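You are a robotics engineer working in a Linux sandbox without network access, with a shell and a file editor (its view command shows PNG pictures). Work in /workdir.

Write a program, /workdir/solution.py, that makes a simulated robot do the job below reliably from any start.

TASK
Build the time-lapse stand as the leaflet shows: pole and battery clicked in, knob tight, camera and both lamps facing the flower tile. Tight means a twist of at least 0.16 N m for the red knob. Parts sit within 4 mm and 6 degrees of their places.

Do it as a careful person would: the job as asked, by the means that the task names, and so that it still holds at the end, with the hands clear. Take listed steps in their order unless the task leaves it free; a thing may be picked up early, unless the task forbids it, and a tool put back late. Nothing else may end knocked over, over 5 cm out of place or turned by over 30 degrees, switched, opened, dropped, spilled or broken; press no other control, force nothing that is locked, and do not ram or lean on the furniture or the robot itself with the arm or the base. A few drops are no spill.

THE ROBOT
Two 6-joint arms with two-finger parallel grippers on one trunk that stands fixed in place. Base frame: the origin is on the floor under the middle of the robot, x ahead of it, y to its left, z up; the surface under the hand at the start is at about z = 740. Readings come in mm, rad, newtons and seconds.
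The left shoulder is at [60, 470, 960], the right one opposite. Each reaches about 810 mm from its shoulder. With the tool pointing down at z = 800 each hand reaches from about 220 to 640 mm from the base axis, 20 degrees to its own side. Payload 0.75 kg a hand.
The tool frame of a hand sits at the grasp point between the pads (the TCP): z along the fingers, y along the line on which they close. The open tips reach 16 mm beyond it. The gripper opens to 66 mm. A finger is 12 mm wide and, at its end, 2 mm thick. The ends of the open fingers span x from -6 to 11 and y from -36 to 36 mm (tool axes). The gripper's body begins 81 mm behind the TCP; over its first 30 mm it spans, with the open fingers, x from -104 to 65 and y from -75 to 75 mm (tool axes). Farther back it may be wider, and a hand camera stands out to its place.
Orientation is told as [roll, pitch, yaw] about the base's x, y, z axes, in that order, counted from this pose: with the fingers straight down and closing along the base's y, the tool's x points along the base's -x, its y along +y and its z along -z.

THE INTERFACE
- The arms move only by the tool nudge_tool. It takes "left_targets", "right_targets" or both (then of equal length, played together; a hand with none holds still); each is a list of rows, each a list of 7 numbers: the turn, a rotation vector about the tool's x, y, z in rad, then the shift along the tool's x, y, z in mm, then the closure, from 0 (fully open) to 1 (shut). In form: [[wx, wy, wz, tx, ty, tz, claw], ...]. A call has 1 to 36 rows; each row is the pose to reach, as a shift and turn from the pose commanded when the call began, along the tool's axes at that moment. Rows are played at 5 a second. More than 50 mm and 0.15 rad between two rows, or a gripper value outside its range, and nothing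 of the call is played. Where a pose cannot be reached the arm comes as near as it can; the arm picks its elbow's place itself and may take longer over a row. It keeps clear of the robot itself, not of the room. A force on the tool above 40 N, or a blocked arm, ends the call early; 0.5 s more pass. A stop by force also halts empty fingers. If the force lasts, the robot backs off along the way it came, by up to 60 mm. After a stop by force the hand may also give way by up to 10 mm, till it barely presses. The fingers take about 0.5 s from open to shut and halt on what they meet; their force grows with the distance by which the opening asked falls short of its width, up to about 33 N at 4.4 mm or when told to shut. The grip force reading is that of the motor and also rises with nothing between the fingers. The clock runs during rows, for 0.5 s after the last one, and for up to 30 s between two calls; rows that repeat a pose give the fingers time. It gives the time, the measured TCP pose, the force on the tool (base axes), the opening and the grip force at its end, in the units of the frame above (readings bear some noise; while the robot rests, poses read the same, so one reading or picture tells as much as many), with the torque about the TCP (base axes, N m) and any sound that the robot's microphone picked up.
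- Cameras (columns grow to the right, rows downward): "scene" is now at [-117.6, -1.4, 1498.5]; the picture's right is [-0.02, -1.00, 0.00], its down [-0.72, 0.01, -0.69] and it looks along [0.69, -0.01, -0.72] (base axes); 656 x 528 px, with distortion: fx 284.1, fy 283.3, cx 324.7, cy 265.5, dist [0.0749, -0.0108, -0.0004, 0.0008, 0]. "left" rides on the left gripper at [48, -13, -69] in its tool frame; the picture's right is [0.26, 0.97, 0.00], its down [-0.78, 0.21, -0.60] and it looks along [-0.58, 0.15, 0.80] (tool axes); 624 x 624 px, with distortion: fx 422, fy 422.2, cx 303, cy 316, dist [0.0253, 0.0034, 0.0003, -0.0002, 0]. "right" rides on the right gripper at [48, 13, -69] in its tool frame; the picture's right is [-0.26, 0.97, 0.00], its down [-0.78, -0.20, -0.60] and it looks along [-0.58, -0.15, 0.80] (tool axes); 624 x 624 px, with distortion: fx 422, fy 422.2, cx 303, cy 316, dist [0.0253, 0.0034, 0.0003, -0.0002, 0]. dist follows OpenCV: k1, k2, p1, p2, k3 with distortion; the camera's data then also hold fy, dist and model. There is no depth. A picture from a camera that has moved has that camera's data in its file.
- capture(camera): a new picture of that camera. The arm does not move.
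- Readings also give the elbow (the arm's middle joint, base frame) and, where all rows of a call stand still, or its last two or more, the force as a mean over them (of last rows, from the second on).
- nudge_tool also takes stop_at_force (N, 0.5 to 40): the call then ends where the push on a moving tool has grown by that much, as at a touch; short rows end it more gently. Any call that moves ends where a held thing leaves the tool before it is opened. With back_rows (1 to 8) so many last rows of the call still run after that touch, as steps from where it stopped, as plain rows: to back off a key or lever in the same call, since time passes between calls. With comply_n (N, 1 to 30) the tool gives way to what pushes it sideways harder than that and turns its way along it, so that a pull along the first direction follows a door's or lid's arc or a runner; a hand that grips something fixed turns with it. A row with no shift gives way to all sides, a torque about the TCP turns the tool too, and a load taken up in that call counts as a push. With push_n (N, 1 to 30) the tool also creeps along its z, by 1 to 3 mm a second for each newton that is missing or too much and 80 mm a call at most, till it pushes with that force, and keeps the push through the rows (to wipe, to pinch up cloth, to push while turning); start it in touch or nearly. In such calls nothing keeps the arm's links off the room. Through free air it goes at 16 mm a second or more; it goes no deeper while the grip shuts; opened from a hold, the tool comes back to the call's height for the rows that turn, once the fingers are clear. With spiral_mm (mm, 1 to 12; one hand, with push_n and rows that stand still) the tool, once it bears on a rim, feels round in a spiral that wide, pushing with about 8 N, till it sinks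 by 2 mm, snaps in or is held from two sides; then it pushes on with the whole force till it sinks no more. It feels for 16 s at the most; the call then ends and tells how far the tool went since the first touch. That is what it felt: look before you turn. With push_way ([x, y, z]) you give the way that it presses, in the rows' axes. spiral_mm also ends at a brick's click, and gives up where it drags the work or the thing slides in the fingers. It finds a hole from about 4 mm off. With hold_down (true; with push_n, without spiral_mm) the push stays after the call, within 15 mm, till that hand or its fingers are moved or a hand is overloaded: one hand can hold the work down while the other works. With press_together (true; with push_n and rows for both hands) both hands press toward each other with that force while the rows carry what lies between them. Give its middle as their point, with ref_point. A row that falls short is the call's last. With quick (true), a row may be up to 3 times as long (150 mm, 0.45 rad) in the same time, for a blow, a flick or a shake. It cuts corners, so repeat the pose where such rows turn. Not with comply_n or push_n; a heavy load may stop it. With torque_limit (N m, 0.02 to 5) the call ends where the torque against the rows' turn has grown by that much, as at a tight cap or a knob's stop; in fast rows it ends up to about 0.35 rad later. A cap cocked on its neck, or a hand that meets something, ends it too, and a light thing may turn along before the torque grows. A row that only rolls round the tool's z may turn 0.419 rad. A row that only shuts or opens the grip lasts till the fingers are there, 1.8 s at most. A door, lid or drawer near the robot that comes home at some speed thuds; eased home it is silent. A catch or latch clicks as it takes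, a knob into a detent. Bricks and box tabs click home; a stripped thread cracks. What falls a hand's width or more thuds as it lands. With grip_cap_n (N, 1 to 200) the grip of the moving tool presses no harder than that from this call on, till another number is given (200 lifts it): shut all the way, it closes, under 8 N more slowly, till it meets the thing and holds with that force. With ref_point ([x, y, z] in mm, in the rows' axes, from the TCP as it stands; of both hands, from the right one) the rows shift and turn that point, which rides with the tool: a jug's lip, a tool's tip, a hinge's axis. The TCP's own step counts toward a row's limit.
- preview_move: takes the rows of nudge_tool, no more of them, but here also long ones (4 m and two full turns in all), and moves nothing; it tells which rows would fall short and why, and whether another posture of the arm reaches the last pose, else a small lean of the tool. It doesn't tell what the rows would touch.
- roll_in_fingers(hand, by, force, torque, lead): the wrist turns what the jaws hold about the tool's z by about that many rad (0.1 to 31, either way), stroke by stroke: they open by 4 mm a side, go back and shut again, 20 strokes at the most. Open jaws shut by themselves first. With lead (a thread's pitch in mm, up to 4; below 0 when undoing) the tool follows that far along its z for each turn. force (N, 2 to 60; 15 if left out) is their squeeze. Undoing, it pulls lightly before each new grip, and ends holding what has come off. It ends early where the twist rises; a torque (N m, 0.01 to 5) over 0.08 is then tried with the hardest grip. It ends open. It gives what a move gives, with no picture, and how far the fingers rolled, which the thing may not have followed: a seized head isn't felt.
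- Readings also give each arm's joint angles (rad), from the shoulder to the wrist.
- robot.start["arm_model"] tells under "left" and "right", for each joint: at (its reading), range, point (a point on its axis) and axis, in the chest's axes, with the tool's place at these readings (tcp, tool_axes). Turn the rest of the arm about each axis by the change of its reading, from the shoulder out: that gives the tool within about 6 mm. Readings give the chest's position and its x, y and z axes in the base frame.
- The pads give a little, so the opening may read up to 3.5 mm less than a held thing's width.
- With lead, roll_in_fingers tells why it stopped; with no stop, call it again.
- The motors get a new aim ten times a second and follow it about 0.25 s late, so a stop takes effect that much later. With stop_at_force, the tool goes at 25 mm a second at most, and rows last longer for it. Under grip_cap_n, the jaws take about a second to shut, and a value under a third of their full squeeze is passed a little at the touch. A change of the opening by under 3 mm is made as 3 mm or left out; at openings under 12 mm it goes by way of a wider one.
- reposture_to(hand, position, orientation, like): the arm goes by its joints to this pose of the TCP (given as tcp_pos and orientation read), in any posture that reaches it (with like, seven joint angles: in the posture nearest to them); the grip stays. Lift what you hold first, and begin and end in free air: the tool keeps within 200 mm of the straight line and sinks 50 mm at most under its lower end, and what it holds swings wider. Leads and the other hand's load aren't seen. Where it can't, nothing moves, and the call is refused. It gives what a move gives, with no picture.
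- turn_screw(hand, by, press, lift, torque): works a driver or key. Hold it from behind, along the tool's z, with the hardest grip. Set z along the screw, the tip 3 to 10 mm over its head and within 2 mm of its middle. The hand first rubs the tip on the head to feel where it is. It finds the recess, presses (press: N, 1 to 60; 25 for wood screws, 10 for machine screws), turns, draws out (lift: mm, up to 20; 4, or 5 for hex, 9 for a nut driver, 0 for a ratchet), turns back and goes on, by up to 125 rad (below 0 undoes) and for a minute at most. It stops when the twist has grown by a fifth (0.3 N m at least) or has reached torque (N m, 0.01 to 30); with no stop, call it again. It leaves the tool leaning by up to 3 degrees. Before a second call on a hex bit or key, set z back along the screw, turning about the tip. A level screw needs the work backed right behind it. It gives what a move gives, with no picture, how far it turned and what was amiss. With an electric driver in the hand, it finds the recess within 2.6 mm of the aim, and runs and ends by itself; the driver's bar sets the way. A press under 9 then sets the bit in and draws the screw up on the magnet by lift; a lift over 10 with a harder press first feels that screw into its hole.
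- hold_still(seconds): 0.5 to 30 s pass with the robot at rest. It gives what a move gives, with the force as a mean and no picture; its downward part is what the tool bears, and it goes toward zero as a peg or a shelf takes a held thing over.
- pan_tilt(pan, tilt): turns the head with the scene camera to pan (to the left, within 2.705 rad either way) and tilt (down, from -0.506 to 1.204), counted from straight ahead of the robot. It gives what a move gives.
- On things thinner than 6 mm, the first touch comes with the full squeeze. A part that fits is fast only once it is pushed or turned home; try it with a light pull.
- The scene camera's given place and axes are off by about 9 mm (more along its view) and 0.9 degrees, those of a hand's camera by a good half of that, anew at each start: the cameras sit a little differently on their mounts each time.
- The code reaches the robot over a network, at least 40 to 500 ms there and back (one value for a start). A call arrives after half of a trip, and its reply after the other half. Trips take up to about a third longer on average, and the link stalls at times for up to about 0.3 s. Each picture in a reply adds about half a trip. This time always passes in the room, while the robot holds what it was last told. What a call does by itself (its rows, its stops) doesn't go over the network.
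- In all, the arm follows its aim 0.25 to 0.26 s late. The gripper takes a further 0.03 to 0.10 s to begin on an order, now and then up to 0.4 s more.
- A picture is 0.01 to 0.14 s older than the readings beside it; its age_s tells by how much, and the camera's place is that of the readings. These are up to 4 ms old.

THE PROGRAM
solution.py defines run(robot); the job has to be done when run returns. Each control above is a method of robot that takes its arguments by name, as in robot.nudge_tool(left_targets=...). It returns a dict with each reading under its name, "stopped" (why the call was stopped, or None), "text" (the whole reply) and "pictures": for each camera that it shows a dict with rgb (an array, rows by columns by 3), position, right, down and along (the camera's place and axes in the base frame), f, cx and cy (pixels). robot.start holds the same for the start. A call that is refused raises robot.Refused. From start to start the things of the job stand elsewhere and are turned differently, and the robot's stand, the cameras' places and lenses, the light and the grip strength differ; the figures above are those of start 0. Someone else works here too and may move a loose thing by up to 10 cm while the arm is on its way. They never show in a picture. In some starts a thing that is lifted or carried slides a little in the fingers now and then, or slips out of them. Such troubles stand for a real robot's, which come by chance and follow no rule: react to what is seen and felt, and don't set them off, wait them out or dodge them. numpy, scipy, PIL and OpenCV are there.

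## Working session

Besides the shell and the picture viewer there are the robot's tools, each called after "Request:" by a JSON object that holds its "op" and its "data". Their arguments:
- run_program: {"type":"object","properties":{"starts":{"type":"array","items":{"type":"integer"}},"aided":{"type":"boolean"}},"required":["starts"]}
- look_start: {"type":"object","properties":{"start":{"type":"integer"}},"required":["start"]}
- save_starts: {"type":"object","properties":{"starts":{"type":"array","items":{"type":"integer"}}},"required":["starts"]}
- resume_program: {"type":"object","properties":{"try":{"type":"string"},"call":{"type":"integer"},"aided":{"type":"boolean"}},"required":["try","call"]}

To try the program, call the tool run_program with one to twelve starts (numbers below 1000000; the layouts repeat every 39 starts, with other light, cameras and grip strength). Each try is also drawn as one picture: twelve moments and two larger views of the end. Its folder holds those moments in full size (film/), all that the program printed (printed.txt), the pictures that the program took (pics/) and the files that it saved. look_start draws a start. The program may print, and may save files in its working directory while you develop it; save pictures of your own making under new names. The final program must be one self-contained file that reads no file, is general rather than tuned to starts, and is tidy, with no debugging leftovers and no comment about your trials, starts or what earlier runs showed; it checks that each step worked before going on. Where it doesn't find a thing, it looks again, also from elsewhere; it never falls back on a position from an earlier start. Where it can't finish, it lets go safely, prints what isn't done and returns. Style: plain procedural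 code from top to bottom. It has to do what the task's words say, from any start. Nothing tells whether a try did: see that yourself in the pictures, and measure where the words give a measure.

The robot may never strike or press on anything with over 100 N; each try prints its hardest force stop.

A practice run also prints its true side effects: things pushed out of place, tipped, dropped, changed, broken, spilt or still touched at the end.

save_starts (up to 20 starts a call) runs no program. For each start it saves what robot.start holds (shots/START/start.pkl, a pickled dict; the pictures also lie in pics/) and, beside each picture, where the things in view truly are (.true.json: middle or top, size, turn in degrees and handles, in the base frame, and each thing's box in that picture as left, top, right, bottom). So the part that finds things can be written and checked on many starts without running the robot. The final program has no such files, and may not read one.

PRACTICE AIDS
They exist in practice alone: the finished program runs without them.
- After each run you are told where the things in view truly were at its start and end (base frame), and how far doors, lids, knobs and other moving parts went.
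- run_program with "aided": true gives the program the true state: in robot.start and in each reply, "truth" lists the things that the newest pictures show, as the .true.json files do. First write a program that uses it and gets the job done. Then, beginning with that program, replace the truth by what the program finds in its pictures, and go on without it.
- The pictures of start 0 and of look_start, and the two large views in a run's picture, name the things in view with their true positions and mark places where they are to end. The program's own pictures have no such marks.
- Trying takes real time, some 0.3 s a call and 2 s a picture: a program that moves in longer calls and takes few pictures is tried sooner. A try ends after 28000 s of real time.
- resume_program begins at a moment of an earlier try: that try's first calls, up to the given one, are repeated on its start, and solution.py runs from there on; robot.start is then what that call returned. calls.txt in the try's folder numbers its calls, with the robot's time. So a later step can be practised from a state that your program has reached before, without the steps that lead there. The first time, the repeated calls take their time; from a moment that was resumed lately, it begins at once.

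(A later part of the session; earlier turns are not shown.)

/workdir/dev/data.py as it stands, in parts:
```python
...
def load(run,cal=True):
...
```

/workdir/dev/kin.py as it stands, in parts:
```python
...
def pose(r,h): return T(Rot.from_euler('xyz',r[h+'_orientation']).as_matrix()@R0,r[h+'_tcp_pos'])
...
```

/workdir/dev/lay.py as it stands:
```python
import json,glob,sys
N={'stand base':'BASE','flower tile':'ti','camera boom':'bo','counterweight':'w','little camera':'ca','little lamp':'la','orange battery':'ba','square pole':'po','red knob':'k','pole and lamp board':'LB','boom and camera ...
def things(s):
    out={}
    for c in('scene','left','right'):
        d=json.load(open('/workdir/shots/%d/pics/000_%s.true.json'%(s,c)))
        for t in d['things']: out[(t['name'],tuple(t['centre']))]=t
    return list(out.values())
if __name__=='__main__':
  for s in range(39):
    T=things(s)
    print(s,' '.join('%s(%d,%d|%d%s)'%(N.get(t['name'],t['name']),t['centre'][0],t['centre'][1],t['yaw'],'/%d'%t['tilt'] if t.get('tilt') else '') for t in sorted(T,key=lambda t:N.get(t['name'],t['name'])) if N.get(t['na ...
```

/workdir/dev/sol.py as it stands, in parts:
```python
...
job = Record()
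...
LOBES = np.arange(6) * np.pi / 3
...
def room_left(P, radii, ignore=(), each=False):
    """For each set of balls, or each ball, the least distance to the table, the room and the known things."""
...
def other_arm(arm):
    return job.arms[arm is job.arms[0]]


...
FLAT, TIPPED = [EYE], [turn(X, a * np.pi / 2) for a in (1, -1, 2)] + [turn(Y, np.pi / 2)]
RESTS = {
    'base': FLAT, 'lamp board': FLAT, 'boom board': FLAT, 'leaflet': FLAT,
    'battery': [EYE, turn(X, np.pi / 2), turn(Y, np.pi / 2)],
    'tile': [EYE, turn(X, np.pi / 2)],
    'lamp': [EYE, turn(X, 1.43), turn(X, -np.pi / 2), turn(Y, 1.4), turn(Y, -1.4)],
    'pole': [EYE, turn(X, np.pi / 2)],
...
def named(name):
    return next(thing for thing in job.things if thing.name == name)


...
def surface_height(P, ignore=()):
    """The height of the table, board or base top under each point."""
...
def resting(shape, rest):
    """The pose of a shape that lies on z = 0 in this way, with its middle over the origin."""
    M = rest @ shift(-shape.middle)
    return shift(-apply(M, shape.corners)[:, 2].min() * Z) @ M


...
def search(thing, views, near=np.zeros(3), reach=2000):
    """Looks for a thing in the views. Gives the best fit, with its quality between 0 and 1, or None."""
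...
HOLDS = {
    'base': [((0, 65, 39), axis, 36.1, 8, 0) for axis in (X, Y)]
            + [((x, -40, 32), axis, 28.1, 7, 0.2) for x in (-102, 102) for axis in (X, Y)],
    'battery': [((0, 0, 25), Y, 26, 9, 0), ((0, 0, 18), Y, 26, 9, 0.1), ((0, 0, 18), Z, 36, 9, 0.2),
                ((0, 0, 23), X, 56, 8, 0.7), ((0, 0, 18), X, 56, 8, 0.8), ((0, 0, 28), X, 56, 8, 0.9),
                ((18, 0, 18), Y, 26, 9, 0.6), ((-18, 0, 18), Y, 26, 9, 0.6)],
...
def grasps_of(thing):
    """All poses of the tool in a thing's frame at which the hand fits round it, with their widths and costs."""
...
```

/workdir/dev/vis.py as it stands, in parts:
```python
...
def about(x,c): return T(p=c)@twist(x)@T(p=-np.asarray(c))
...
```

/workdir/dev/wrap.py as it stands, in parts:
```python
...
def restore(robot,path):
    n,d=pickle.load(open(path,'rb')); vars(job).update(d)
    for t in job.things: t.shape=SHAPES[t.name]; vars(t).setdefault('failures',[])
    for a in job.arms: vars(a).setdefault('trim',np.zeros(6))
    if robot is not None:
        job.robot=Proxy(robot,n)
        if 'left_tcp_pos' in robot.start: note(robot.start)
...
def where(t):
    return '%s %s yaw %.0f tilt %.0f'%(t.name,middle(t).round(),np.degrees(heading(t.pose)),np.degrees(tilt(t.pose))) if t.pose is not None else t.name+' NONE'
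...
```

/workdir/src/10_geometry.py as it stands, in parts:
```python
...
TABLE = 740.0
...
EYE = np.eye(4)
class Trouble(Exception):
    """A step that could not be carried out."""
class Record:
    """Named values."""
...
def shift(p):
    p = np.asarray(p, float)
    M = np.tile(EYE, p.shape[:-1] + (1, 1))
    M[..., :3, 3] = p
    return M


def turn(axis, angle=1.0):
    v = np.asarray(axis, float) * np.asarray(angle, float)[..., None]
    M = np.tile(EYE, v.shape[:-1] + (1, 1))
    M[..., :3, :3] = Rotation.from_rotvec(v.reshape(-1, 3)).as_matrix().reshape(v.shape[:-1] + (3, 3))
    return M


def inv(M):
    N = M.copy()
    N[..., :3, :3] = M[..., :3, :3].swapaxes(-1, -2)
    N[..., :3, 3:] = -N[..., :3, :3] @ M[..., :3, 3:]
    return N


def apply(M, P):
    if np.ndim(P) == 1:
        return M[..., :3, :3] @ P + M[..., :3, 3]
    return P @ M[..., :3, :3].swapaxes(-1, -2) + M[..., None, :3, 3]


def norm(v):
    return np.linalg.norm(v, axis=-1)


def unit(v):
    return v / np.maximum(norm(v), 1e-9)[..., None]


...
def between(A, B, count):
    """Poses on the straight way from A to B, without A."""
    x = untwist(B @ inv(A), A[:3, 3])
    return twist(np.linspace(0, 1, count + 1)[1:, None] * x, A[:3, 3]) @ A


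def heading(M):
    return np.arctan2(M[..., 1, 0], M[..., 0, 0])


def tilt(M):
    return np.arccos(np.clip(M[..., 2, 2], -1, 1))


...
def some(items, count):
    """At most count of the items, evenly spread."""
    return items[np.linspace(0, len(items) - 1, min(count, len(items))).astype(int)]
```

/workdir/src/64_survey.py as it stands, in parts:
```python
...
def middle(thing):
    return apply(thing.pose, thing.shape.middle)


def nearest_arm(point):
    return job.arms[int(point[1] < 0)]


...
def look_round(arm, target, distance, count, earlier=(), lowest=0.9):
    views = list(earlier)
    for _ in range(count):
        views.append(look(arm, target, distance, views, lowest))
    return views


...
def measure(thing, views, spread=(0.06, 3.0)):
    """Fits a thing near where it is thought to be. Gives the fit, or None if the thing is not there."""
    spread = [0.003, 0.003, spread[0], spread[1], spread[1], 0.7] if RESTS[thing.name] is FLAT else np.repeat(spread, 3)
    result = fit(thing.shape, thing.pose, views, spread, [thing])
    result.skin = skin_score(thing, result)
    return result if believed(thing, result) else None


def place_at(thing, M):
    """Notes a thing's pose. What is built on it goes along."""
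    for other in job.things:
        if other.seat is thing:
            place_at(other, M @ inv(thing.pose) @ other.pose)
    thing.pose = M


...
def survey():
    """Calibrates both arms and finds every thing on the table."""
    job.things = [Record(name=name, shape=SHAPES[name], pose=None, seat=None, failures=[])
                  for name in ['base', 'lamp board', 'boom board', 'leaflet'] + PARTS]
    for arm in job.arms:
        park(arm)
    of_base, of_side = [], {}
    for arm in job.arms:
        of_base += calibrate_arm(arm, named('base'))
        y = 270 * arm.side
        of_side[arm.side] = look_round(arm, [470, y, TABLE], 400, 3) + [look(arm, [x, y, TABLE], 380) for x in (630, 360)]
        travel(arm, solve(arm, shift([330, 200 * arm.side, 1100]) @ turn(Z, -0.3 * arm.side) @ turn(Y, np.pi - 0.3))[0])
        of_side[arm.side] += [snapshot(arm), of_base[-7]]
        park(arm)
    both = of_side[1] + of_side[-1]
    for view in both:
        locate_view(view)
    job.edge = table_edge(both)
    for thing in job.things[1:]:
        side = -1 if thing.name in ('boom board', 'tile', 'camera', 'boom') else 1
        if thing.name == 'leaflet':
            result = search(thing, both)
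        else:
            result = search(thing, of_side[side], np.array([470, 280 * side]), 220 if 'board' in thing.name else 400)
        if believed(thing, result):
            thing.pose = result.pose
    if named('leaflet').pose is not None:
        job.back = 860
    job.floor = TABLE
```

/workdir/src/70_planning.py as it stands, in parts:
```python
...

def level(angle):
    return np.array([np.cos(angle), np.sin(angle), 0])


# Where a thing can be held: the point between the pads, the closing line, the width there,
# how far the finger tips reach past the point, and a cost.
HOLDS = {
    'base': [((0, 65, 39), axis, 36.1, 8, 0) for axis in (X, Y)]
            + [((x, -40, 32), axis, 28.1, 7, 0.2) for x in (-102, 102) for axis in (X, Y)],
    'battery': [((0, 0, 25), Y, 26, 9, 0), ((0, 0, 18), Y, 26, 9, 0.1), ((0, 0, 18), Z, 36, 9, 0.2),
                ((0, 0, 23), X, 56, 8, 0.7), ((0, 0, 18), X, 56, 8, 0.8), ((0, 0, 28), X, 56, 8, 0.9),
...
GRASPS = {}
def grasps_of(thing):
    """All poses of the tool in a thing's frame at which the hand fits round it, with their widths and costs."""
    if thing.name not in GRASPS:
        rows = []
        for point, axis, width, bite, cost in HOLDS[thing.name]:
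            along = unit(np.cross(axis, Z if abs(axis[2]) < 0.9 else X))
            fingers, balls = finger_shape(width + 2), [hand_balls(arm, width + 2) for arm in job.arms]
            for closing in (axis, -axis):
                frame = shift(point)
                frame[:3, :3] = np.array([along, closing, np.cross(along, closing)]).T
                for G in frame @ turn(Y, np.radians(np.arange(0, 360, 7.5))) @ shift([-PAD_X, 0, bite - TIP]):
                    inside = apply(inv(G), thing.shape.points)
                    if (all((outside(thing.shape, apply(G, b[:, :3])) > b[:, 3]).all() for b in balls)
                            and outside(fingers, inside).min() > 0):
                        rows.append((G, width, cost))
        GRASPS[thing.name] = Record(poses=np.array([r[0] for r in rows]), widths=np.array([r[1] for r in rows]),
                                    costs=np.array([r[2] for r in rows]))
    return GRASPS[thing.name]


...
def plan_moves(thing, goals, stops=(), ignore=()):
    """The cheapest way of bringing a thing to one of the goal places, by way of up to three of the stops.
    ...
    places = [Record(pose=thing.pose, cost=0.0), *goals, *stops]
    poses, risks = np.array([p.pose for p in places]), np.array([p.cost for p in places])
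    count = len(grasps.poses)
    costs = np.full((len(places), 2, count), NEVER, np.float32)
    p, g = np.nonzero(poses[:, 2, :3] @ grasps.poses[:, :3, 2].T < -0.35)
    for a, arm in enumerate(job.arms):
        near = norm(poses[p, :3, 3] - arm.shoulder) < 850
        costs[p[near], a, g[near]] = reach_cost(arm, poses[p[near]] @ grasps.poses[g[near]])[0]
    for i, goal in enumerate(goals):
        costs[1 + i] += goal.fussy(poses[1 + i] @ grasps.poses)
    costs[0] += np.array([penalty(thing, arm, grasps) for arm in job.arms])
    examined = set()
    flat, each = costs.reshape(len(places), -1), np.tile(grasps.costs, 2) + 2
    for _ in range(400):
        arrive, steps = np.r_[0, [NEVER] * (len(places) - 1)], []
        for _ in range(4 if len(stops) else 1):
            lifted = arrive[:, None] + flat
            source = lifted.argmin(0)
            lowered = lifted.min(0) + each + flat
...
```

```bash
cd /workdir; cat solution.py; python dev/lay.py
```

```text
import sys; sys.path.insert(0,'/workdir/dev')
from wrap import *
def run(robot):
    restore(robot,'/workdir/runs/031_start0/ck_pole.pkl')
    arm=job.arms[0]; b=named('base'); depth=26; rng=np.random.default_rng(1)
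    G=grasps_of(arm.held).poses; arm.grasp=G[np.argmin([norm(untwist(g@arm.grip)*[50,50,50,1,1,1]) for g in G])]
    rim=shift(depth*Z)@job.goal
    def st(tag):
        P=inv(rim)@tool_pose(arm)@arm.grip
        return '%s %s %s F %s M %s |'%(tag,np.degrees(rotvec(P)).round(1),P[:3,3].round(1),arm.force,job.reading['left_moment'])
    def T(p): return rim@shift(p)@inv(arm.grip)
    for trial in range(5):
        for k in range(6):
            glide(arm,T(16*Z),T(9*Z),learn=0.6)
            glide(arm,T(5*Z),learn=0.5); log(st('hover'))
            if norm(miss_at(arm,T(5*Z),arm.grip[:3,3])[3:5])<1.2: break
        push_down(arm,2,3); log(st('push'))
        z=(inv(rim)@arm.held.pose)[2,3]
        if z>-8: push_down(arm,2,0.4,spiral_mm=3); log(st('spiral'))
        z=(inv(rim)@arm.held.pose)[2,3]
        if z<-8: break
        relax(arm); log(st('relax'))
    for F in(6,10,15,20,25,30):
        push_down(arm,F,3); log(F,st(''))
    relax(arm); log(st('relax'))
    set_opening(arm,37); log(st('open')); 
    glide(arm,arm.goal@shift(-45*Z))
    log(job.reading.keys())
0 BASE(415,-11|-89) ba(389,260|-155/90) bo(479,-193|-86) ca(682,-246|0) k(345,175|26) la(439,257|67/81) la(440,167|89/82) po(490,299|-95) ti(305,-213|-110) w(321,266|87)
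1 BASE(563,-59|-88) ba(509,261|-76) bo(460,-323|-92) ca(639,-369|70) k(458,151|-76) la(525,202|107/82) la(533,138|-91/82) po(586,280|-76) ti(539,-420|-53/8) w(425,220|-66)
2 BASE(569,42|-88) ba(521,390|103/90) bo(501,-206|94) ca(667,-244|77) k(424,272|-95) la(601,283|38/84) la(525,232|25/96) po(587,352|-95) ti(428,-299|-94) w(436,327|166)
3 BASE(445,58|-87) ba(452,371|-99/90) bo(368,-128|-88) ca(663,-281|62) k(315,320|-7) la(510,299|77/86) la(408,286|-99) po(504,367|-99) ti(319,-292|-75) w(327,385|-144)
4 BASE(502,-65|-95) ba(530,222|77/90) bo(505,-282|-95) ca(666,-228|50) k(435,148|-65) la(575,123|-76/90) la(494,149|-92) po(578,242|-92) ti(406,-400|25) w(432,273|50)
5 BASE(473,-13|176) ba(344,260|9/90) bo(408,-253|-170) ca(566,-363|69/90) k(331,183|78) la(428,344|-43/79) la(396,200|-90) po(478,295|-90) ti(288,-328|95) w(343,320|-65)
6 BASE(492,27|-90) ba(515,301|4/90) bo(393,-174|-82) ca(563,-254|-85) k(343,192|-112) la(457,217|-28/95) la(374,265|-48/82) po(478,345|-90) ti(321,-300|180) w(323,345|-90)
7 BASE(453,-27|-4) ba(482,266|86/90) bo(450,-206|-85) ca(599,-334|-15/30) k(369,223|-113) la(447,162|-1/95) la(565,205|2/83) po(528,295|-90) ti(338,-326|59) w(371,340|-174)
8 BASE(541,-85|0) ba(448,292|-76/90) bo(518,-250|-84) ca(531,-434|-109/30) k(418,177|115) la(357,88|-103/82) la(463,80|133/79) po(528,245|-90) ti(363,-391|-42) w(356,246|140)
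9 BASE(528,129|-179) ba(503,433|-16/90) bo(463,-122|-80) ca(664,-249|-74) k(554,275|55) la(576,348|70/82) la(465,356|-110/82) po(578,395|-90) ti(419,-234|-76) w(419,438|-27)
10 BASE(464,85|158) ba(369,439|100/90) bo(420,-119|-87) ca(582,-250|-110/90) k(321,283|94) la(458,309|-160/90) la(387,330|-171/91) po(482,399|-90) ti(298,-261|124/8) w(307,390|17)
11 BASE(443,-82|7) ba(328,82|90/90) bo(448,-276|85) ca(478,-365|-90) k(515,106|96) la(460,190|-136) la(382,178|-64/82) po(478,245|-90) ti(300,-422|-86/10) w(306,222|121)
12 BASE(526,-55|-20) ba(448,245|-90) bo(438,-261|-85) ca(543,-419|114/30) k(356,179|-58) la(527,122|82/82) la(552,188|90/86) po(528,245|-90) ti(395,-404|-68) w(393,274|92)
13 BASE(592,24|4) ba(531,380|-83) bo(531,-168|-91) ca(628,-296|102/3) k(500,178|66) la(585,218|56/86) la(542,285|-83) po(611,390|-83) ti(420,-273|-64) w(457,370|-83)
14 BASE(475,-12|-93) ba(444,323|-157/90) bo(380,-232|-70) ca(657,-321|-122) k(389,264|-74) la(502,183|-19/86) la(370,187|-72/86) po(536,294|-91) ti(367,-359|-100) w(371,343|155)
15 BASE(523,-55|-90) ba(530,247|-98) bo(486,-291|-84) ca(628,-344|17/30) k(420,182|92) la(569,113|50) la(515,153|-98) po(609,236|-98) ti(404,-402|-110) w(456,257|-98)
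16 BASE(411,-62|-88) ba(412,256|-92) bo(477,-279|95) ca(588,-404|-105) k(322,180|179) la(519,128|-72/79) la(428,185|117/90) po(492,253|-92) ti(302,-360|66) w(336,272|77)
17 BASE(481,-67|172) ba(396,98|-167/90) bo(368,-298|-89) ca(545,-302|-54) k(472,278|-1) la(369,222|82/82) la(304,146|175/81) po(478,229|-96) ti(286,-424|-167) w(507,153|-67)
18 BASE(457,56|-94) ba(375,323|-78/90) bo(363,-169|91) ca(522,-295|116/2) k(322,292|97) la(442,267|156/82) la(299,393|45/79) po(478,345|-90) ti(299,-311|162) w(308,210|-121)
19 BASE(408,10|-88) ba(398,295|-90) bo(406,-225|103) ca(550,-347|175) k(345,198|166) la(492,247|117/85) la(323,250|-89/85) po(478,295|-90) ti(286,-360|-8) w(340,310|-81)
20 BASE(503,37|-90) ba(472,394|-27/90) bo(420,-156|-91) ca(529,-288|-42/2) k(373,250|-90) la(526,250|-90) la(420,225|-168/79) po(528,345|-90) ti(339,-290|21) w(350,368|-168)
21 BASE(423,45|-90) ba(418,348|-75/90) bo(406,-169|-93) ca(581,-113|147) k(300,218|-109) la(476,297|75/82) la(388,207|-109/79) po(480,349|-93) ti(289,-241|95) w(328,391|-3)
22 BASE(485,-90|173) ba(448,245|-90) bo(470,-281|-83) ca(587,-361|-166/2) k(391,88|-119/53) la(514,200|-66/82) la(446,150|-90) po(528,245|-90) ti(392,-412|-29) w(447,80|32)
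23 BASE(444,34|-91) ba(413,349|24/90) bo(411,-163|-90) ca(589,-223|56) k(323,250|-90) la(510,276|61/86) la(422,195|-88/83) po(478,345|-90) ti(289,-295|-88) w(311,388|17)
24 BASE(430,-19|-92) ba(396,311|-98) bo(394,-229|-91) ca(562,-222|-110) k(346,251|-7) la(443,258|80/82) la(385,182|87/82) po(475,301|-98) ti(305,-335|98) w(322,321|-98)
25 BASE(522,-59|-84) ba(486,295|109/90) bo(461,-263|-90) ca(616,-324|106) k(398,197|-15) la(358,102|-124/82) la(462,175|-92) po(546,268|-92) ti(331,-424|112/10) w(406,290|156)
26 BASE(482,59|-2) ba(435,360|145/90) bo(398,-111|-97/7) ca(600,-250|111) k(371,288|-148) la(520,284|117/82) la(424,193|-87/83) po(528,345|-90) ti(331,-227|154/8) w(361,354|54)
27 BASE(473,-55|-90) ba(401,283|-178/90) bo(379,-242|99) ca(536,-409|71/2) k(379,183|-3) la(547,113|87/90) la(442,166|116/82) po(537,228|-93) ti(328,-408|-37/7) w(382,235|-93)
28 BASE(459,46|-92) ba(468,367|112/90) bo(429,-183|-81) ca(547,-286|45/3) k(388,301|18) la(561,244|-2/84) la(446,250|-90) po(528,345|-90) ti(344,-307|93) w(379,374|137)
29 BASE(535,-23|179) ba(431,342|-116/90) bo(378,-211|-99) ca(695,-253|156) k(392,193|-156) la(464,132|-90/82) la(408,99|-160/81) po(528,295|-90) ti(355,-346|-175) w(402,259|169)
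30 BASE(458,95|-90) ba(440,417|-169/90) bo(427,-84|92) ca(617,-181|22) k(362,340|-77) la(500,345|-90) la(420,344|-90) po(501,440|-90) ti(292,-202|-23) w(335,404|179)
31 BASE(510,-7|-89) ba(465,341|-129/90) bo(461,-213|-90) ca(567,-329|1/2) k(392,160|104) la(551,234|142/91) la(446,200|-90) po(528,295|-90) ti(327,-332|-148/7) w(406,273|-173)
32 BASE(506,2|-90) ba(608,345|173/90) bo(421,-201|79) ca(642,-195|-129) k(551,181|-88) la(623,217|123/95) la(509,239|99/82) po(578,295|-90) ti(391,-348|-140) w(468,297|93)
33 BASE(459,-60|94) ba(495,289|11/90) bo(393,-285|70) ca(669,-344|-25) k(312,268|-44) la(414,230|-29/82) la(362,114|63/85) po(489,245|-91) ti(289,-413|165) w(527,130|-16)
34 BASE(561,-72|-9) ba(418,244|-110/90) bo(513,-256|-93) ca(574,-362|-93) k(416,156|-94) la(606,150|137/93) la(457,108|73/85) po(577,241|-94) ti(451,-376|-4) w(618,287|100)
35 BASE(556,-13|175) ba(492,341|160/90) bo(521,-181|-92) ca(619,-356|-146) k(426,179|-149) la(576,200|-90) la(591,339|-156/95) po(578,295|-90) ti(385,-347|63/9) w(422,247|75)
36 BASE(483,-37|-175) ba(301,263|169/90) bo(388,-227|-98) ca(578,-354|118) k(517,134|16/90) la(463,246|-60/82) la(340,181|-15/85) po(474,295|-86) ti(301,-373|-10/11) w(314,323|-23)
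37 BASE(492,-45|-172) ba(451,235|-84) bo(485,-269|-93) ca(609,-410|-175/30) k(395,141|-83) la(499,290|106/84) la(458,141|-84) po(530,243|-84) ti(342,-418|-88/9) w(394,271|45)
38 BASE(473,95|-90) ba(462,373|-3/90) bo(541,-107|-105) ca(533,-217|125/4) k(388,283|-78) la(550,258|115/82) la(556,327|88/86) po(538,397|-94) ti(377,-257|-86) w(365,432|71)
```

View /workdir/start0/pics/000_scene.png

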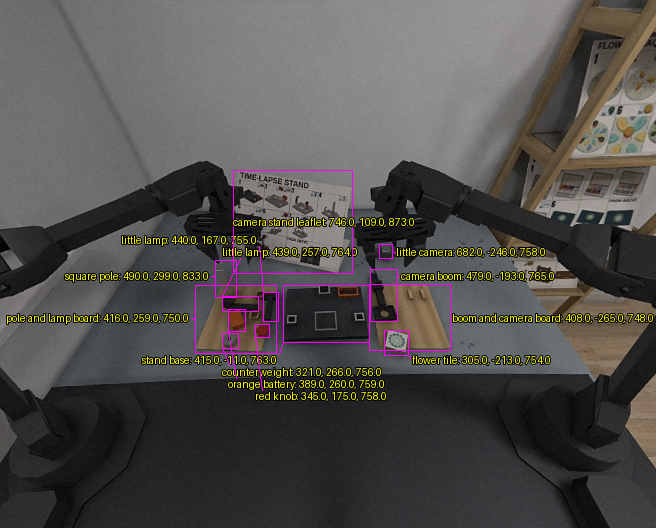

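```bash
cd /workdir; ls runs | tail -8; ls runs/039*; ls runs/039*/film; cat dev/lay.py dev/build.py; ls shots | head -50 | tr '\n' ' '; python - <<'E'
import json,glob
d=json.load(open(glob.glob('/workdir/shots/0/pics/*scene.true.json')[0]))
print(json.dumps(d)[:2500])
E
```

```text
032_start0
033_start7
034_start0
035_start0
036_start0
037_start0
038_start0
039_start0
calls.txt
film
film.png
log.txt
pics
printed.txt
solution.py
00_199s.png
01_199s.png
02_212s.png
03_212s.png
04_212s.png
05_223s.png
06_223s.png
07_236s.png
08_236s.png
09_236s.png
10_236s.png
11_236s.png
import json,glob,sys
N={'stand base':'BASE','flower tile':'ti','camera boom':'bo','counterweight':'w','little camera':'ca','little lamp':'la','orange battery':'ba','square pole':'po','red knob':'k','pole and lamp board':'LB','boom and camera board':'BB','camera stand leaflet':'LF'}
def things(s):
    out={}
    for c in('scene','left','right'):
        d=json.load(open('/workdir/shots/%d/pics/000_%s.true.json'%(s,c)))
        for t in d['things']: out[(t['name'],tuple(t['centre']))]=t
    return list(out.values())
if __name__=='__main__':
  for s in range(39):
    T=things(s)
    print(s,' '.join('%s(%d,%d|%d%s)'%(N.get(t['name'],t['name']),t['centre'][0],t['centre'][1],t['yaw'],'/%d'%t['tilt'] if t.get('tilt') else '') for t in sorted(T,key=lambda t:N.get(t['name'],t['name'])) if N.get(t['name']) not in('LB','BB','LF',None)))
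import glob
def build(out='/workdir/dev/sol.py'):
    s=''.join(open(f).read() for f in sorted(glob.glob('/workdir/src/*.py')))
    open(out,'w').write(s.rstrip()+'\n'); return s
if __name__=='__main__': build()
0 1 10 11 12 13 14 15 16 17 18 19 2 20 21 22 23 24 25 26 27 28 29 3 30 31 32 33 34 35 36 37 38 4 5 6 7 8 9 {"time_s": 0.0, "things": [{"name": "stand base", "centre": [415.0, -11.0, 763.0], "size": [250.0, 190.0, 46.0], "yaw": -89.0, "tilt": 0, "foot_top_z": [740.0, 786.0], "box": [283, 285, 369, 342]}, {"name": "flower tile", "centre": [305.0, -213.0, 754.0], "size": [56.0, 56.0, 16.0], "yaw": -110.0, "tilt": 0, "foot_top_z": [746.0, 762.0], "box": [384, 330, 408, 355]}, {"name": "camera boom", "centre": [479.0, -193.0, 765.0], "size": [67.0, 196.0, 38.0], "yaw": -86.0, "tilt": 0, "foot_top_z": [746.0, 784.0], "box": [370, 269, 397, 321]}, {"name": "counterweight", "centre": [321.0, 266.0, 756.0], "size": [38.0, 38.0, 20.0], "yaw": 87.0, "tilt": 0, "foot_top_z": [746.0, 766.0], "box": [222, 333, 238, 348]}, {"name": "little camera", "centre": [682.0, -246.0, 758.0], "size": [56.0, 40.0, 37.0], "yaw": 0.0, "tilt": 0, "foot_top_z": [740.0, 777.0], "box": [379, 244, 392, 258]}, {"name": "little lamp", "centre": [439.0, 257.0, 764.0], "size": [44.0, 31.0, 108.0], "yaw": 67.0, "tilt": 81, "foot_top_z": [733.0, 796.0], "box": [222, 296, 258, 311]}, {"name": "little lamp", "centre": [440.0, 167.0, 755.0], "size": [44.0, 31.0, 108.0], "yaw": 89.0, "tilt": 82, "foot_top_z": [732.0, 778.0], "box": [263, 292, 278, 321]}, {"name": "orange battery", "centre": [389.0, 260.0, 759.0], "size": [56.0, 26.0, 36.0], "yaw": -155.0, "tilt": 90, "foot_top_z": [746.0, 772.0], "box": [228, 309, 245, 331]}, {"name": "square pole", "centre": [490.0, 299.0, 833.0], "size": [26.0, 26.0, 174.0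], "yaw": -95.0, "tilt": 0, "foot_top_z": [746.0, 920.0], "box": [215, 260, 236, 297]}, {"name": "red knob", "centre": [345.0, 175.0, 758.0], "size": [39.0, 34.0, 25.0], "yaw": 26.0, "tilt": 0, "foot_top_z": [746.0, 771.0], "box": [255, 324, 269, 337]}, {"name": "pole and lamp board", "centre": [416.0, 259.0, 750.0], "size": [190.0, 240.0, 20.0], "yaw": -94.0, "tilt": 0, "foot_top_z": [740.0, 760.0], "box": [195, 285, 276, 353]}, {"name": "boom and camera board", "centre": [408.0, -265.0, 748.0], "size": [200.0, 240.0, 17.0], "yaw": -90.0, "tilt": 0, "foot_top_z": [740.0, 757.0], "box": [369, 284, 450, 350]}, {"name": "camera stand leaflet", "centre": [746.0, 109.0, 873.0], "size": [420.0, 193.0, 265.0], "yaw": -108.0, "tilt": 0, "foot_top_z": [740.0, 1005.0], "box": [233, 170, 352, 273]}]}
```

```bash
cd /workdir; python - <<'E'
import sys,time; sys.path.insert(0,'dev')
import os; os.chdir('/tmp')
from wrap import *
restore(None,'/workdir/runs/015_start0/ck_survey.pkl')
for t in job.things:
    if t.name in HOLDS:
        t0=time.time(); g=grasps_of(t); print(where(t),len(g.poses),round(time.time()-t0,1))
print(job.edge,job.floor,job.back)
E
cat runs/039*/log.txt | cut -c1-260 | tail -22; cat dev/fric3.py
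```

```text
[100] hover [ 0.3 -0.3  0.4] [ 0.3  5.1 11.3] F [-1.3  1.9  0.5] M [-0.06, 0.15, -0.12] |
[102] hover [ 0.3 -0.1 -0. ] [ 0.4 -0.9  5.4] F [ 2.6 -1.8  0.8] M [0.04, 0.05, -0.2] |
[103] push [ 0.5 -0.4  0.1] [  0.5  -0.8 -24.1] F [-2.7  2.4  3.4] M [0.03, 0.06, -0.22] |
[104] 6  [ 0.2 -1.   0.3] [  1.9  -0.4 -27.8] F [-7.5  7.1  8.6] M [0.17, 0.06, 0.02] |
[105] 10  [ 0.2 -1.1  0.1] [  2.3  -0.3 -27.8] F [-8.5  9.5 12.1] M [0.21, 0.08, -0.09] |
[106] 15  [ 0.2 -1.6  0.1] [  4.1  -0.  -28.4] F [-13.3  14.7  15.6] M [-0.06, 0.08, 0.1] |
[107] 20  [ 0.1 -1.9  0.1] [  4.7   0.  -28.6] F [-17.   18.7  19.1] M [-0.13, 0.19, -0.01] |
[108] 25  [ 0.1 -2.7 -0. ] [  7.9   0.3 -31.8] F [-18.9  20.7  24.3] M [-0.12, 0.31, -0.24] |
[109]     nudge_tool {'push_n': 30} | heard: snap / stopped in row 15 (left hand): the force on the tool passed its limit at 40 N (the readings are from after the stop); 
[109] 30  [ 0.4 -3.7 -0.3] [ 16.4  -0.6 -46.5] F [-2.3  3.6  2.7] M [0.19, -0.08, 0.33] |
[110] relax [ 0.4 -3.7 -0.3] [ 16.4  -0.6 -46.6] F [-1.6  0.4  8.4] M [0.36, -0.17, 0.15] |
[111] open [ 0.3 -3.7 -0.2] [ 16.4  -0.6 -46.4] F [-0.6 -0.6 -0.2] M [0.01, -0.04, 0.14] |
[112] dict_keys(['stopped', 'text', 'time', 'left_tcp_pos', 'left_orientation', 'left_wrist_force', 'left_moment', 'left_width', 'left_gripper_force', 'left_joint angles', 'left_elbow', 'right_tcp_pos', 'right_orientation', 'right_wrist_force', 'right_moment',
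import sys,glob; sys.path.insert(0,'/workdir/dev')
from sol import *
np.set_printoptions(precision=2,suppress=True,linewidth=180)
A=np.load('/workdir/runs/033_start7/fr.npy')
arm=Record(shoulder=np.zeros(3)); kind,q0,c,q,W=A[:,1],A[:,2:8],A[:,8:14],A[:,14:20],A[:,20:26]
def jac(q):
    T=chain(arm,q)[1]; return untwist(chain(arm,q+1e-5*np.eye(6))[1]@inv(T),T[:3,3])/1e-5
J=np.array([jac(x) for x in q]); J[:,:,3:]/=1000
way=np.sign(q-q0)*(np.abs(q-q0)>0.003); ok=(kind==0)&(np.abs(way).min(1)>0); print(ok.sum())
rw=norm(apply(chain(arm,q)[1],-HAND*Z)[:,:2])/1000
print(np.c_[way,W][ok][:14])
def tau(x): return way*(x[:6]+x[6:12]*(rw[:,None]-.45))+x[12:18]+x[18:24]*(rw[:,None]-.45)
def H(name,t,lam):
    Jw,Jv=J[:,:,:3],J[:,:,3:]
    if name=='pinv':
        f=lambda Jx: np.linalg.solve(Jx.transpose(0,2,1)@Jx+lam**2*np.eye(3),np.einsum('nij,ni->nj',Jx,t)[...,None])[...,0]
        return np.c_[f(Jv),f(Jw)]
    if name=='full':
        w=np.linalg.solve(J.transpose(0,2,1)@J+lam**2*np.eye(6),np.einsum('nij,ni->nj',J,t)[...,None])[...,0]; return np.c_[w[:,3:],w[:,:3]]
for name in('pinv','full'):
    r=least_squares(lambda x:((H(name,tau(x),x[24])-W)[ok]*[1,1,1,0,0,0]).ravel(),np.r_[np.ones(6),np.zeros(18),0.02])
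    print(name,(H(name,tau(r.x),r.x[24])-W)[ok].std(0),W[ok].std(0)); print(r.x[:24].reshape(4,6),r.x[24])
print()
T=chain(arm,q)[1]; wr=apply(T,-HAND*Z)
Jc=J[:,:3,3:]+np.cross(J[:,:3,:3],((wr-T[:,:3,3])/1000)[:,None])
t_tcp=np.einsum('nij,nj->ni',J[:,:3,3:],W[:,:3]); t_wr=np.einsum('nij,nj->ni',Jc,W[:,:3]); t_m=np.einsum('nij,nj->ni',J[:,3:,:3],W[:,3:])
t_full=np.einsum('nij,nj->ni',J[:,:3,:3],W[:,3:])
for name,t in(('tcp',np.c_[t_tcp,t_m]),('wrist',np.c_[t_wr,t_m]),('wrist+m',np.c_[t_wr+t_full,t_m])):
  print(name)
  for j in range(6):
    o=''
    for w in(-1,1):
        i=way[:,j]*w>0; F=np.c_[rw*0+1,rw-.45][i]; k=np.linalg.lstsq(F,t[i,j],rcond=None)[0]; o+='  %+d %s res %.3f'%(w,k,(t[i,j]-F@k).std())
    print(j,o)
print('----')
tau=-np.c_[t_wr,t_m]; J[:,:,3:]*=1000
def res(x):
    ct=q+tau*x[:6]*1e-3+x[6:12]*1e-3+np.outer(rw-.45,np.r_[0,x[12:14],0,0,0])*1e-3; e=np.einsum('nij,ni->nj',J,ct-c); return (e*[100,100,100,2,2,2]).ravel()
r=least_squares(res,np.r_[1e6/STIFFNESS,np.zeros(8)]); x=r.x; print('K',1e3/x[:6],'off',x[6:])
e=res(x).reshape(-1,6)/[.1,.1,.1,2,2,2]; print('aim err std',e.std(0),'max rot',np.percentile(norm(e[:,:3]),[50,90,99]),'pos',np.percentile(norm(e[:,3:]),[50,90,99]))
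for k in(1,2,3): i=np.flatnonzero(kind==k); print('change',k,(e[i]-e[i-1]).std(0))
d=(q-c)*1e3
print(np.c_[d,tau,(q-q0)*1e3][8:24].round(1))Traceback (most recent call last):
  File "<stdin>", line 3, in <module>
ModuleNotFoundError: No module named 'wrap'
```

```bash
cd /workdir; cat > src/66_tracking.py <<'E'
# ---------------------------------------------------------------- keeping track of things

def riders(thing):
    """All that is built on a thing."""
    return [t for other in job.things if other.seat is thing for t in [other] + riders(other)]


def remeasure(thing, views, spread=(0.06, 3.0)):
    """Like measure, but where the fit is poor it also starts from places round about."""
    was, best = thing.pose, measure(thing, views, spread)
    for angle in LOBES:
        if best is not None and best.score > 0.83:
            break
        thing.pose = shift(7 * level(angle)) @ was
        result = measure(thing, views, spread)
        if result is not None and (best is None or result.score > best.score + 0.02):
            best = result
    thing.pose = was
    return best


def refresh(views, besides):
    """Corrects the poses of the loose things that these views show."""
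    for thing in job.things:
        if thing.pose is not None and thing.seat is None and thing not in besides and thing.name != 'leaflet':
            result = measure(thing, views, (0.04, 2.0))
            if result is not None and result.score > 0.75 and result.amount > 0.12 * len(thing.shape.points):
                place_at(thing, result.pose)


def find(thing):
    """Searches for a thing: round its last place, then from ever more places over the table."""
    built = [(t, inv(thing.pose) @ t.pose) for t in riders(thing)]
    spots = [(x, y) for y in (0, 280, -280) for x in (380, 600)]
    last = thing.last = thing.last if thing.pose is None else middle(thing)
    spots = [last[:2]] + sorted(spots, key=lambda s: norm(s - last[:2]))
    job.tall = last if built else None
    for t in [thing] + [t for t, _ in built]:
        t.pose = None
    views = []
    try:
        for spot in spots:
            target = np.r_[spot, TABLE + 15]
            views = views[-6:] + look_round(free_arm(target), target, 430 if built else 340, 3)
            result = search(thing, views, target, 230)
            if result is None or result.score < 0.5:
                continue
            thing.pose = result.pose
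            close = look_round(free_arm(result.centre), result.centre, 400 if built else 230, 2)
            result = best_fit(thing, close + views[-3:], close)
            if result is not None:
                thing.pose = result.pose
                refresh(close, [thing])
                return close
            thing.pose = None
        raise Trouble('the %s is not to be seen' % thing.name)
    finally:
        for t, local in built:
            t.pose = None if thing.pose is None else thing.pose @ local


def best_fit(thing, views, close):
    """The fit of a thing in close views; where it is poor, the best one that a search near by gives."""
    best = measure(thing, close)
    if (best is None or best.score < 0.82) and not riders(thing):
        was, result = thing.pose, search(thing, views, middle(thing), 70)
        if result is not None:
            thing.pose = result.pose
            result = measure(thing, close)
            thing.pose = was
        if result is not None and (best is None or result.score > best.score + 0.03):
            best = result
    return best


def inspect(thing):
    """Looks closely at a thing and at what lies round it, or searches for it. Gives the views."""
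    if thing.pose is not None:
        large = RESTS[thing.name] is FLAT
        views = look_round(free_arm(middle(thing)), middle(thing), 330 if large else 220, 2)
        result = remeasure(thing, views) if large else best_fit(thing, views, views)
        if result is not None:
            place_at(thing, result.pose)
            refresh(views, [thing])
            return views
    return find(thing)
E
python - <<'E'
import re
p='/workdir/src/64_survey.py'; s=open(p).read()
s=s.replace('''def nearest_arm(point):
    return job.arms[int(point[1] < 0)]
''','''def free_arm(point):
    """The nearer arm, or the other one if that holds something."""
    arm = job.arms[int(point[1] < 0)]
    return arm if arm.held is None else other_arm(arm)
''')
s=s.replace("pose=None, seat=None, failures=[])","pose=None, seat=None, failures=[], last=None)")
s=s.replace('''        if thing.name == 'leaflet':
            result = search(thing, both)
        else:
            result = search(thing, of_side[side], np.array([470, 280 * side]), 220 if 'board' in thing.name else 400)
''','''        thing.last = np.array([470, 280 * side, TABLE])
        if thing.name == 'leaflet':
            result = search(thing, both)
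        else:
            result = search(thing, of_side[side], thing.last, 220 if 'board' in thing.name else 400)
''')
open(p,'w').write(s)
p='/workdir/src/66_tracking.py'; s=open(p).read()
s=s.replace("    job.tall = last if built else None\n","")
open(p,'w').write(s)

p='/workdir/src/70_planning.py'; s=open(p).read()
s=s.replace('''def level(angle):
    return np.array([np.cos(angle), np.sin(angle), 0])


''','')
s=s.replace('''    'base': [((0, 65, 39), axis, 36.1, 8, 0) for axis in (X, Y)]
            + [((x, -40, 32), axis, 28.1, 7, 0.2) for x in (-102, 102) for axis in (X, Y)],
''','')
open(p,'w').write(s)
p='/workdir/src/10_geometry.py'; s=open(p).read()
s=s.replace('''def heading(M):''','''def level(angle):
    return np.array([np.cos(angle), np.sin(angle), 0])


def heading(M):''')
open(p,'w').write(s)
E
cat > src/72_places.py <<'E'


# ---------------------------------------------------------------- places

HALVES, QUARTERS = turn(Z, np.arange(2) * np.pi), turn(Z, np.arange(4) * np.pi / 2)
# Where each part belongs: what holds it, its poses there, and how deep it slides in.
SEATS = {
    'battery': ('base', shift([78, 65, 20]) @ HALVES, 12),
    'tile': ('base', shift([0, -40, 20]) @ QUARTERS, 4),
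    'lamp': ('base', [shift([102 * s, -40, 20]) @ turn(Z, -s * np.pi / 2) for s in (1, -1)], 18),
    'pole': ('base', shift([0, 65, 20]) @ QUARTERS, 26),
    'boom': ('pole', [shift(140 * Z)], 23.5),
    'knob': ('boom', shift(24 * Z) @ turn(Z, LOBES), 10),
    'camera': ('boom', shift([0, -105, -5.7]) @ HALVES, 7.7),
    'weight': ('boom', shift([0, 52, 9.7]) @ turn(Z, np.arange(12) * np.pi / 6), 28),
}
# The ways of lying in which a part may be put down in between.
STEADY = {'battery': [EYE, turn(X, np.pi / 2), turn(X, -np.pi / 2)], 'tile': [EYE, turn(X, np.pi / 2)],
          'lamp': RESTS['lamp'][1:], 'pole': list(turn(X, np.pi / 2) @ QUARTERS), 'boom': [EYE],
          'knob': [EYE, turn(X, np.pi), turn(X, np.pi / 2)], 'camera': [EYE, turn(X, np.pi), turn(X, np.pi / 2), turn(X, -np.pi / 2)],
          'weight': [EYE]}


def socket_place(holder, local, depth, cost=0.0):
    return Record(pose=holder.pose @ local, holder=holder, local=local, depth=depth, cost=cost)


def vacant(place, thing):
    return all(t is thing or t.pose is None or norm(t.pose[:3, 3] - place.pose[:3, 3]) > 9 for t in job.things)


def seats_of(thing):
    holder, poses, depth = SEATS[thing.name]
    places = [socket_place(named(holder), local, depth) for local in poses]
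    return [p for p in places if thing.name != 'lamp' or vacant(p, thing)]


def free_places(thing, count):
    """Places on the table and the boards where a thing can lie clear of the others."""
    places, shape = [], thing.shape
    points = np.r_[some(shape.points, 60), some(shape.corners, 16)]
    for _ in range(12 * count):
        spot = job.random.uniform([job.edge + 25, -430, 0], [600, 430, 0]) * [1, job.random.choice([0.4, 1]), 1]
        spot[2] = surface_height(spot[None])[0]
        way = job.random.integers(len(STEADY[thing.name]))
        M = shift(spot) @ turn(Z, job.random.uniform(0, 2 * np.pi)) @ resting(shape, STEADY[thing.name][way])
        P = apply(M, points)
        P += 7 * unit((P - spot) * [1, 1, 0])
        P[:, 2] = spot[2] + 9
        if (spot[2] < TABLE + 10 and P[:, 0].min() > job.edge + 5 and (surface_height(P) == spot[2]).all()
                and room_left(P, 0.0, [thing]) > 8):
            places.append(Record(pose=M, holder=None, cost=0.0))
        if len(places) == count:
            break
    return places


def stops_of(thing):
    """Places where a thing may be put down to be taken anew."""
    places = free_places(thing, 240)
    if thing.name == 'lamp':
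        base, board = named('base'), named('lamp board')
        sockets = [(base, [102 * s, -40, 20], 18) for s in (1, -1)]
        sockets += [(board, [50, y, 6], 14) for y in (70, -10) if board.pose is not None]
        upright = [socket_place(holder, shift(p) @ R, depth, 2.0) for holder, p, depth in sockets for R in QUARTERS]
        places += [p for p in upright if vacant(p, None)]
    return places
E
python - <<'E'
p='/workdir/src/70_planning.py'; s=open(p).read()
s=s.replace('''    for i, goal in enumerate(goals):
        costs[1 + i] += goal.fussy(poses[1 + i] @ grasps.poses)
''','''    costs[1:1 + len(goals)] += grasps.last_costs
''')
s=s.replace('''                                    costs=np.array([r[2] for r in rows]))
''','''                                    costs=np.array([r[2] for r in rows]))
        GRASPS[thing.name].last_costs = (thing.name == 'pole') * 0.015 * GRASPS[thing.name].poses[:, 2, 3]
''')
open(p,'w').write(s)
E
python dev/build.py; cat > dev/plan1.py <<'E'
import sys,time,os; sys.path.insert(0,'/workdir/dev'); os.chdir('/tmp')
from wrap import *
def show(moves,t):
    g=grasps_of(t); o=[]; M=t.pose
    for m in moves:
        G=g.poses[m.grasp]; a=180-np.degrees(tilt(M@G)); M=m.place.pose; b=180-np.degrees(tilt(M@G))
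        o.append('%s w%d z%d %d>%d to %s%s'%(m.arm.name[0],g.widths[m.grasp],G[2,3],a,b,M[:2,3].round(),'S' if m.place.holder else ''))
    return '; '.join(o)
if __name__=='__main__':
  for f in sys.argv[1:]:
    restore(None,f); print(f)
    for name in['battery','tile','lamp','lamp','pole','boom','knob','camera','weight']:
        t=next(t for t in job.things if t.name==name and t.seat is None)
        t0=time.time(); st=stops_of(t); t1=time.time(); c0,_=plan_moves(t,seats_of(t)); t2=time.time(); c,m=plan_moves(t,seats_of(t),st)
        print('%-8s direct %.1f best %.1f [%d stops %.1fs %.1fs %.1fs] %s'%(name,c0,c,len(st),t1-t0,t2-t1,time.time()-t2,show(m,t)))
        p=m[-1].place if m else seats_of(t)[0]
        t.pose=seats_of(t)[0].pose if name=='pole' else p.pose; t.seat=p.holder
E
python dev/plan1.py /workdir/runs/015_start*/ck_survey.pkl
```

```text
/workdir/runs/015_start0/ck_survey.pkl
battery  direct 1000.0 best 1000.0 [240 stops 0.4s 0.1s 0.3s] 
tile     direct 4.5 best 4.5 [240 stops 0.4s 0.2s 0.2s] r w56 z21 7>7 to [370. -13.]S
lamp     direct 4.9 best 4.9 [256 stops 0.6s 0.3s 0.1s] l w18 z72 14>67 to [369.  89.]S
lamp     direct 1000.0 best 14.6 [252 stops 0.6s 0.0s 1.3s] l w18 z56 9>9 to [406. 410.]; l w18 z45 27>52 to [ 372. -115.]S; r w44 z96 0>0 to [ 372. -115.]S
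pole     direct 5.6 best 5.6 [179 stops 0.6s 0.3s 0.2s] l w26 z62 37>37 to [475. -11.]S
boom     direct 6.4 best 6.4 [92 stops 0.5s 0.2s 0.1s] r w32 z15 37>37 to [475. -11.]S
knob     direct 4.2 best 4.2 [240 stops 0.3s 0.4s 0.2s] l w35 z27 37>37 to [475. -11.]S
camera   direct 1000.0 best 10.0 [240 stops 0.3s 0.1s 0.8s] r w40 z36 37>37 to [ 330. -289.]; r w56 z34 15>15 to [370. -13.]S
weight   direct 9.2 best 9.2 [240 stops 0.3s 0.4s 1.7s] l w38 z20 46>45 to [527. -10.]S
/workdir/runs/015_start1/ck_survey.pkl
battery  direct 1000.0 best 9.7 [240 stops 0.3s 0.0s 1.6s] l w26 z28 30>30 to [419.  -1.]; r w56 z31 37>37 to [ 628. -134.]S
tile     direct 6.1 best 6.1 [240 stops 0.3s 0.1s 0.2s] r w56 z19 17>22 to [521. -59.]S
lamp     direct 1000.0 best 8.8 [256 stops 0.4s 0.1s 1.4s] l w44 z83 15>15 to [502. 371.]; l w18 z66 21>59 to [518.  43.]S
lamp     direct 1000.0 best 9.1 [252 stops 0.4s 0.0s 0.7s] l w44 z94 7>6 to [347. 200.]; r w44 z96 36>45 to [ 524. -161.]S
pole     direct 1000.0 best 12.4 [240 stops 0.6s 0.0s 2.2s] l w26 z134 52>37 to [ 342. -235.]; r w26 z96 29>60 to [626. -56.]S
boom     direct 9.5 best 9.5 [133 stops 0.5s 0.0s 0.4s] r w22 z14 37>37 to [626. -56.]S
knob     direct 1000.0 best 8.8 [240 stops 0.2s 0.1s 2.9s] l w35 z26 5>7 to [349.  36.]; r w35 z26 52>52 to [626. -56.]S
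camera   direct 6.4 best 6.4 [240 stops 0.3s 0.1s 0.1s] r w56 z30 44>45 to [521. -59.]S
weight   direct 1000.0 best 1000.0 [240 stops 0.2s 0.0s 1.5s] 
/workdir/runs/015_start7/ck_survey.pkl
battery  direct 1000.0 best 1000.0 [228 stops 0.8s 0.1s 0.1s] 
tile     direct 5.6 best 5.6 [240 stops 0.7s 0.1s 0.2s] r w56 z21 9>7 to [453. -57.]S
lamp     direct 8.2 best 7.9 [186 stops 0.6s 0.1s 0.8s] l w18 z70 4>8 to [301.  95.]; l w18 z59 29>52 to [351. -52.]S
lamp     direct 1000.0 best 17.9 [167 stops 0.7s 0.0s 0.7s] l w18 z70 7>8 to [295. 143.]; r w18 z59 29>52 to [554. -62.]S; r w18 z45 52>52 to [554. -62.]S
pole     direct 4.9 best 4.9 [86 stops 0.6s 0.2s 0.2s] l w26 z77 29>30 to [458.  48.]S
boom     direct 6.3 best 6.3 [38 stops 0.4s 0.1s 0.1s] r w32 z20 45>45 to [458.  48.]S
knob     direct 3.6 best 3.6 [240 stops 0.3s 0.4s 0.5s] l w35 z27 30>30 to [458.  48.]S
camera   direct 1000.0 best 9.3 [240 stops 0.5s 0.0s 1.3s] r w40 z30 15>45 to [ 335. -429.]; r w56 z32 30>30 to [453. -57.]S
weight   direct 3.5 best 3.5 [240 stops 0.3s 0.8s 1.0s] l w38 z17 22>22 to [460. 100.]S
```

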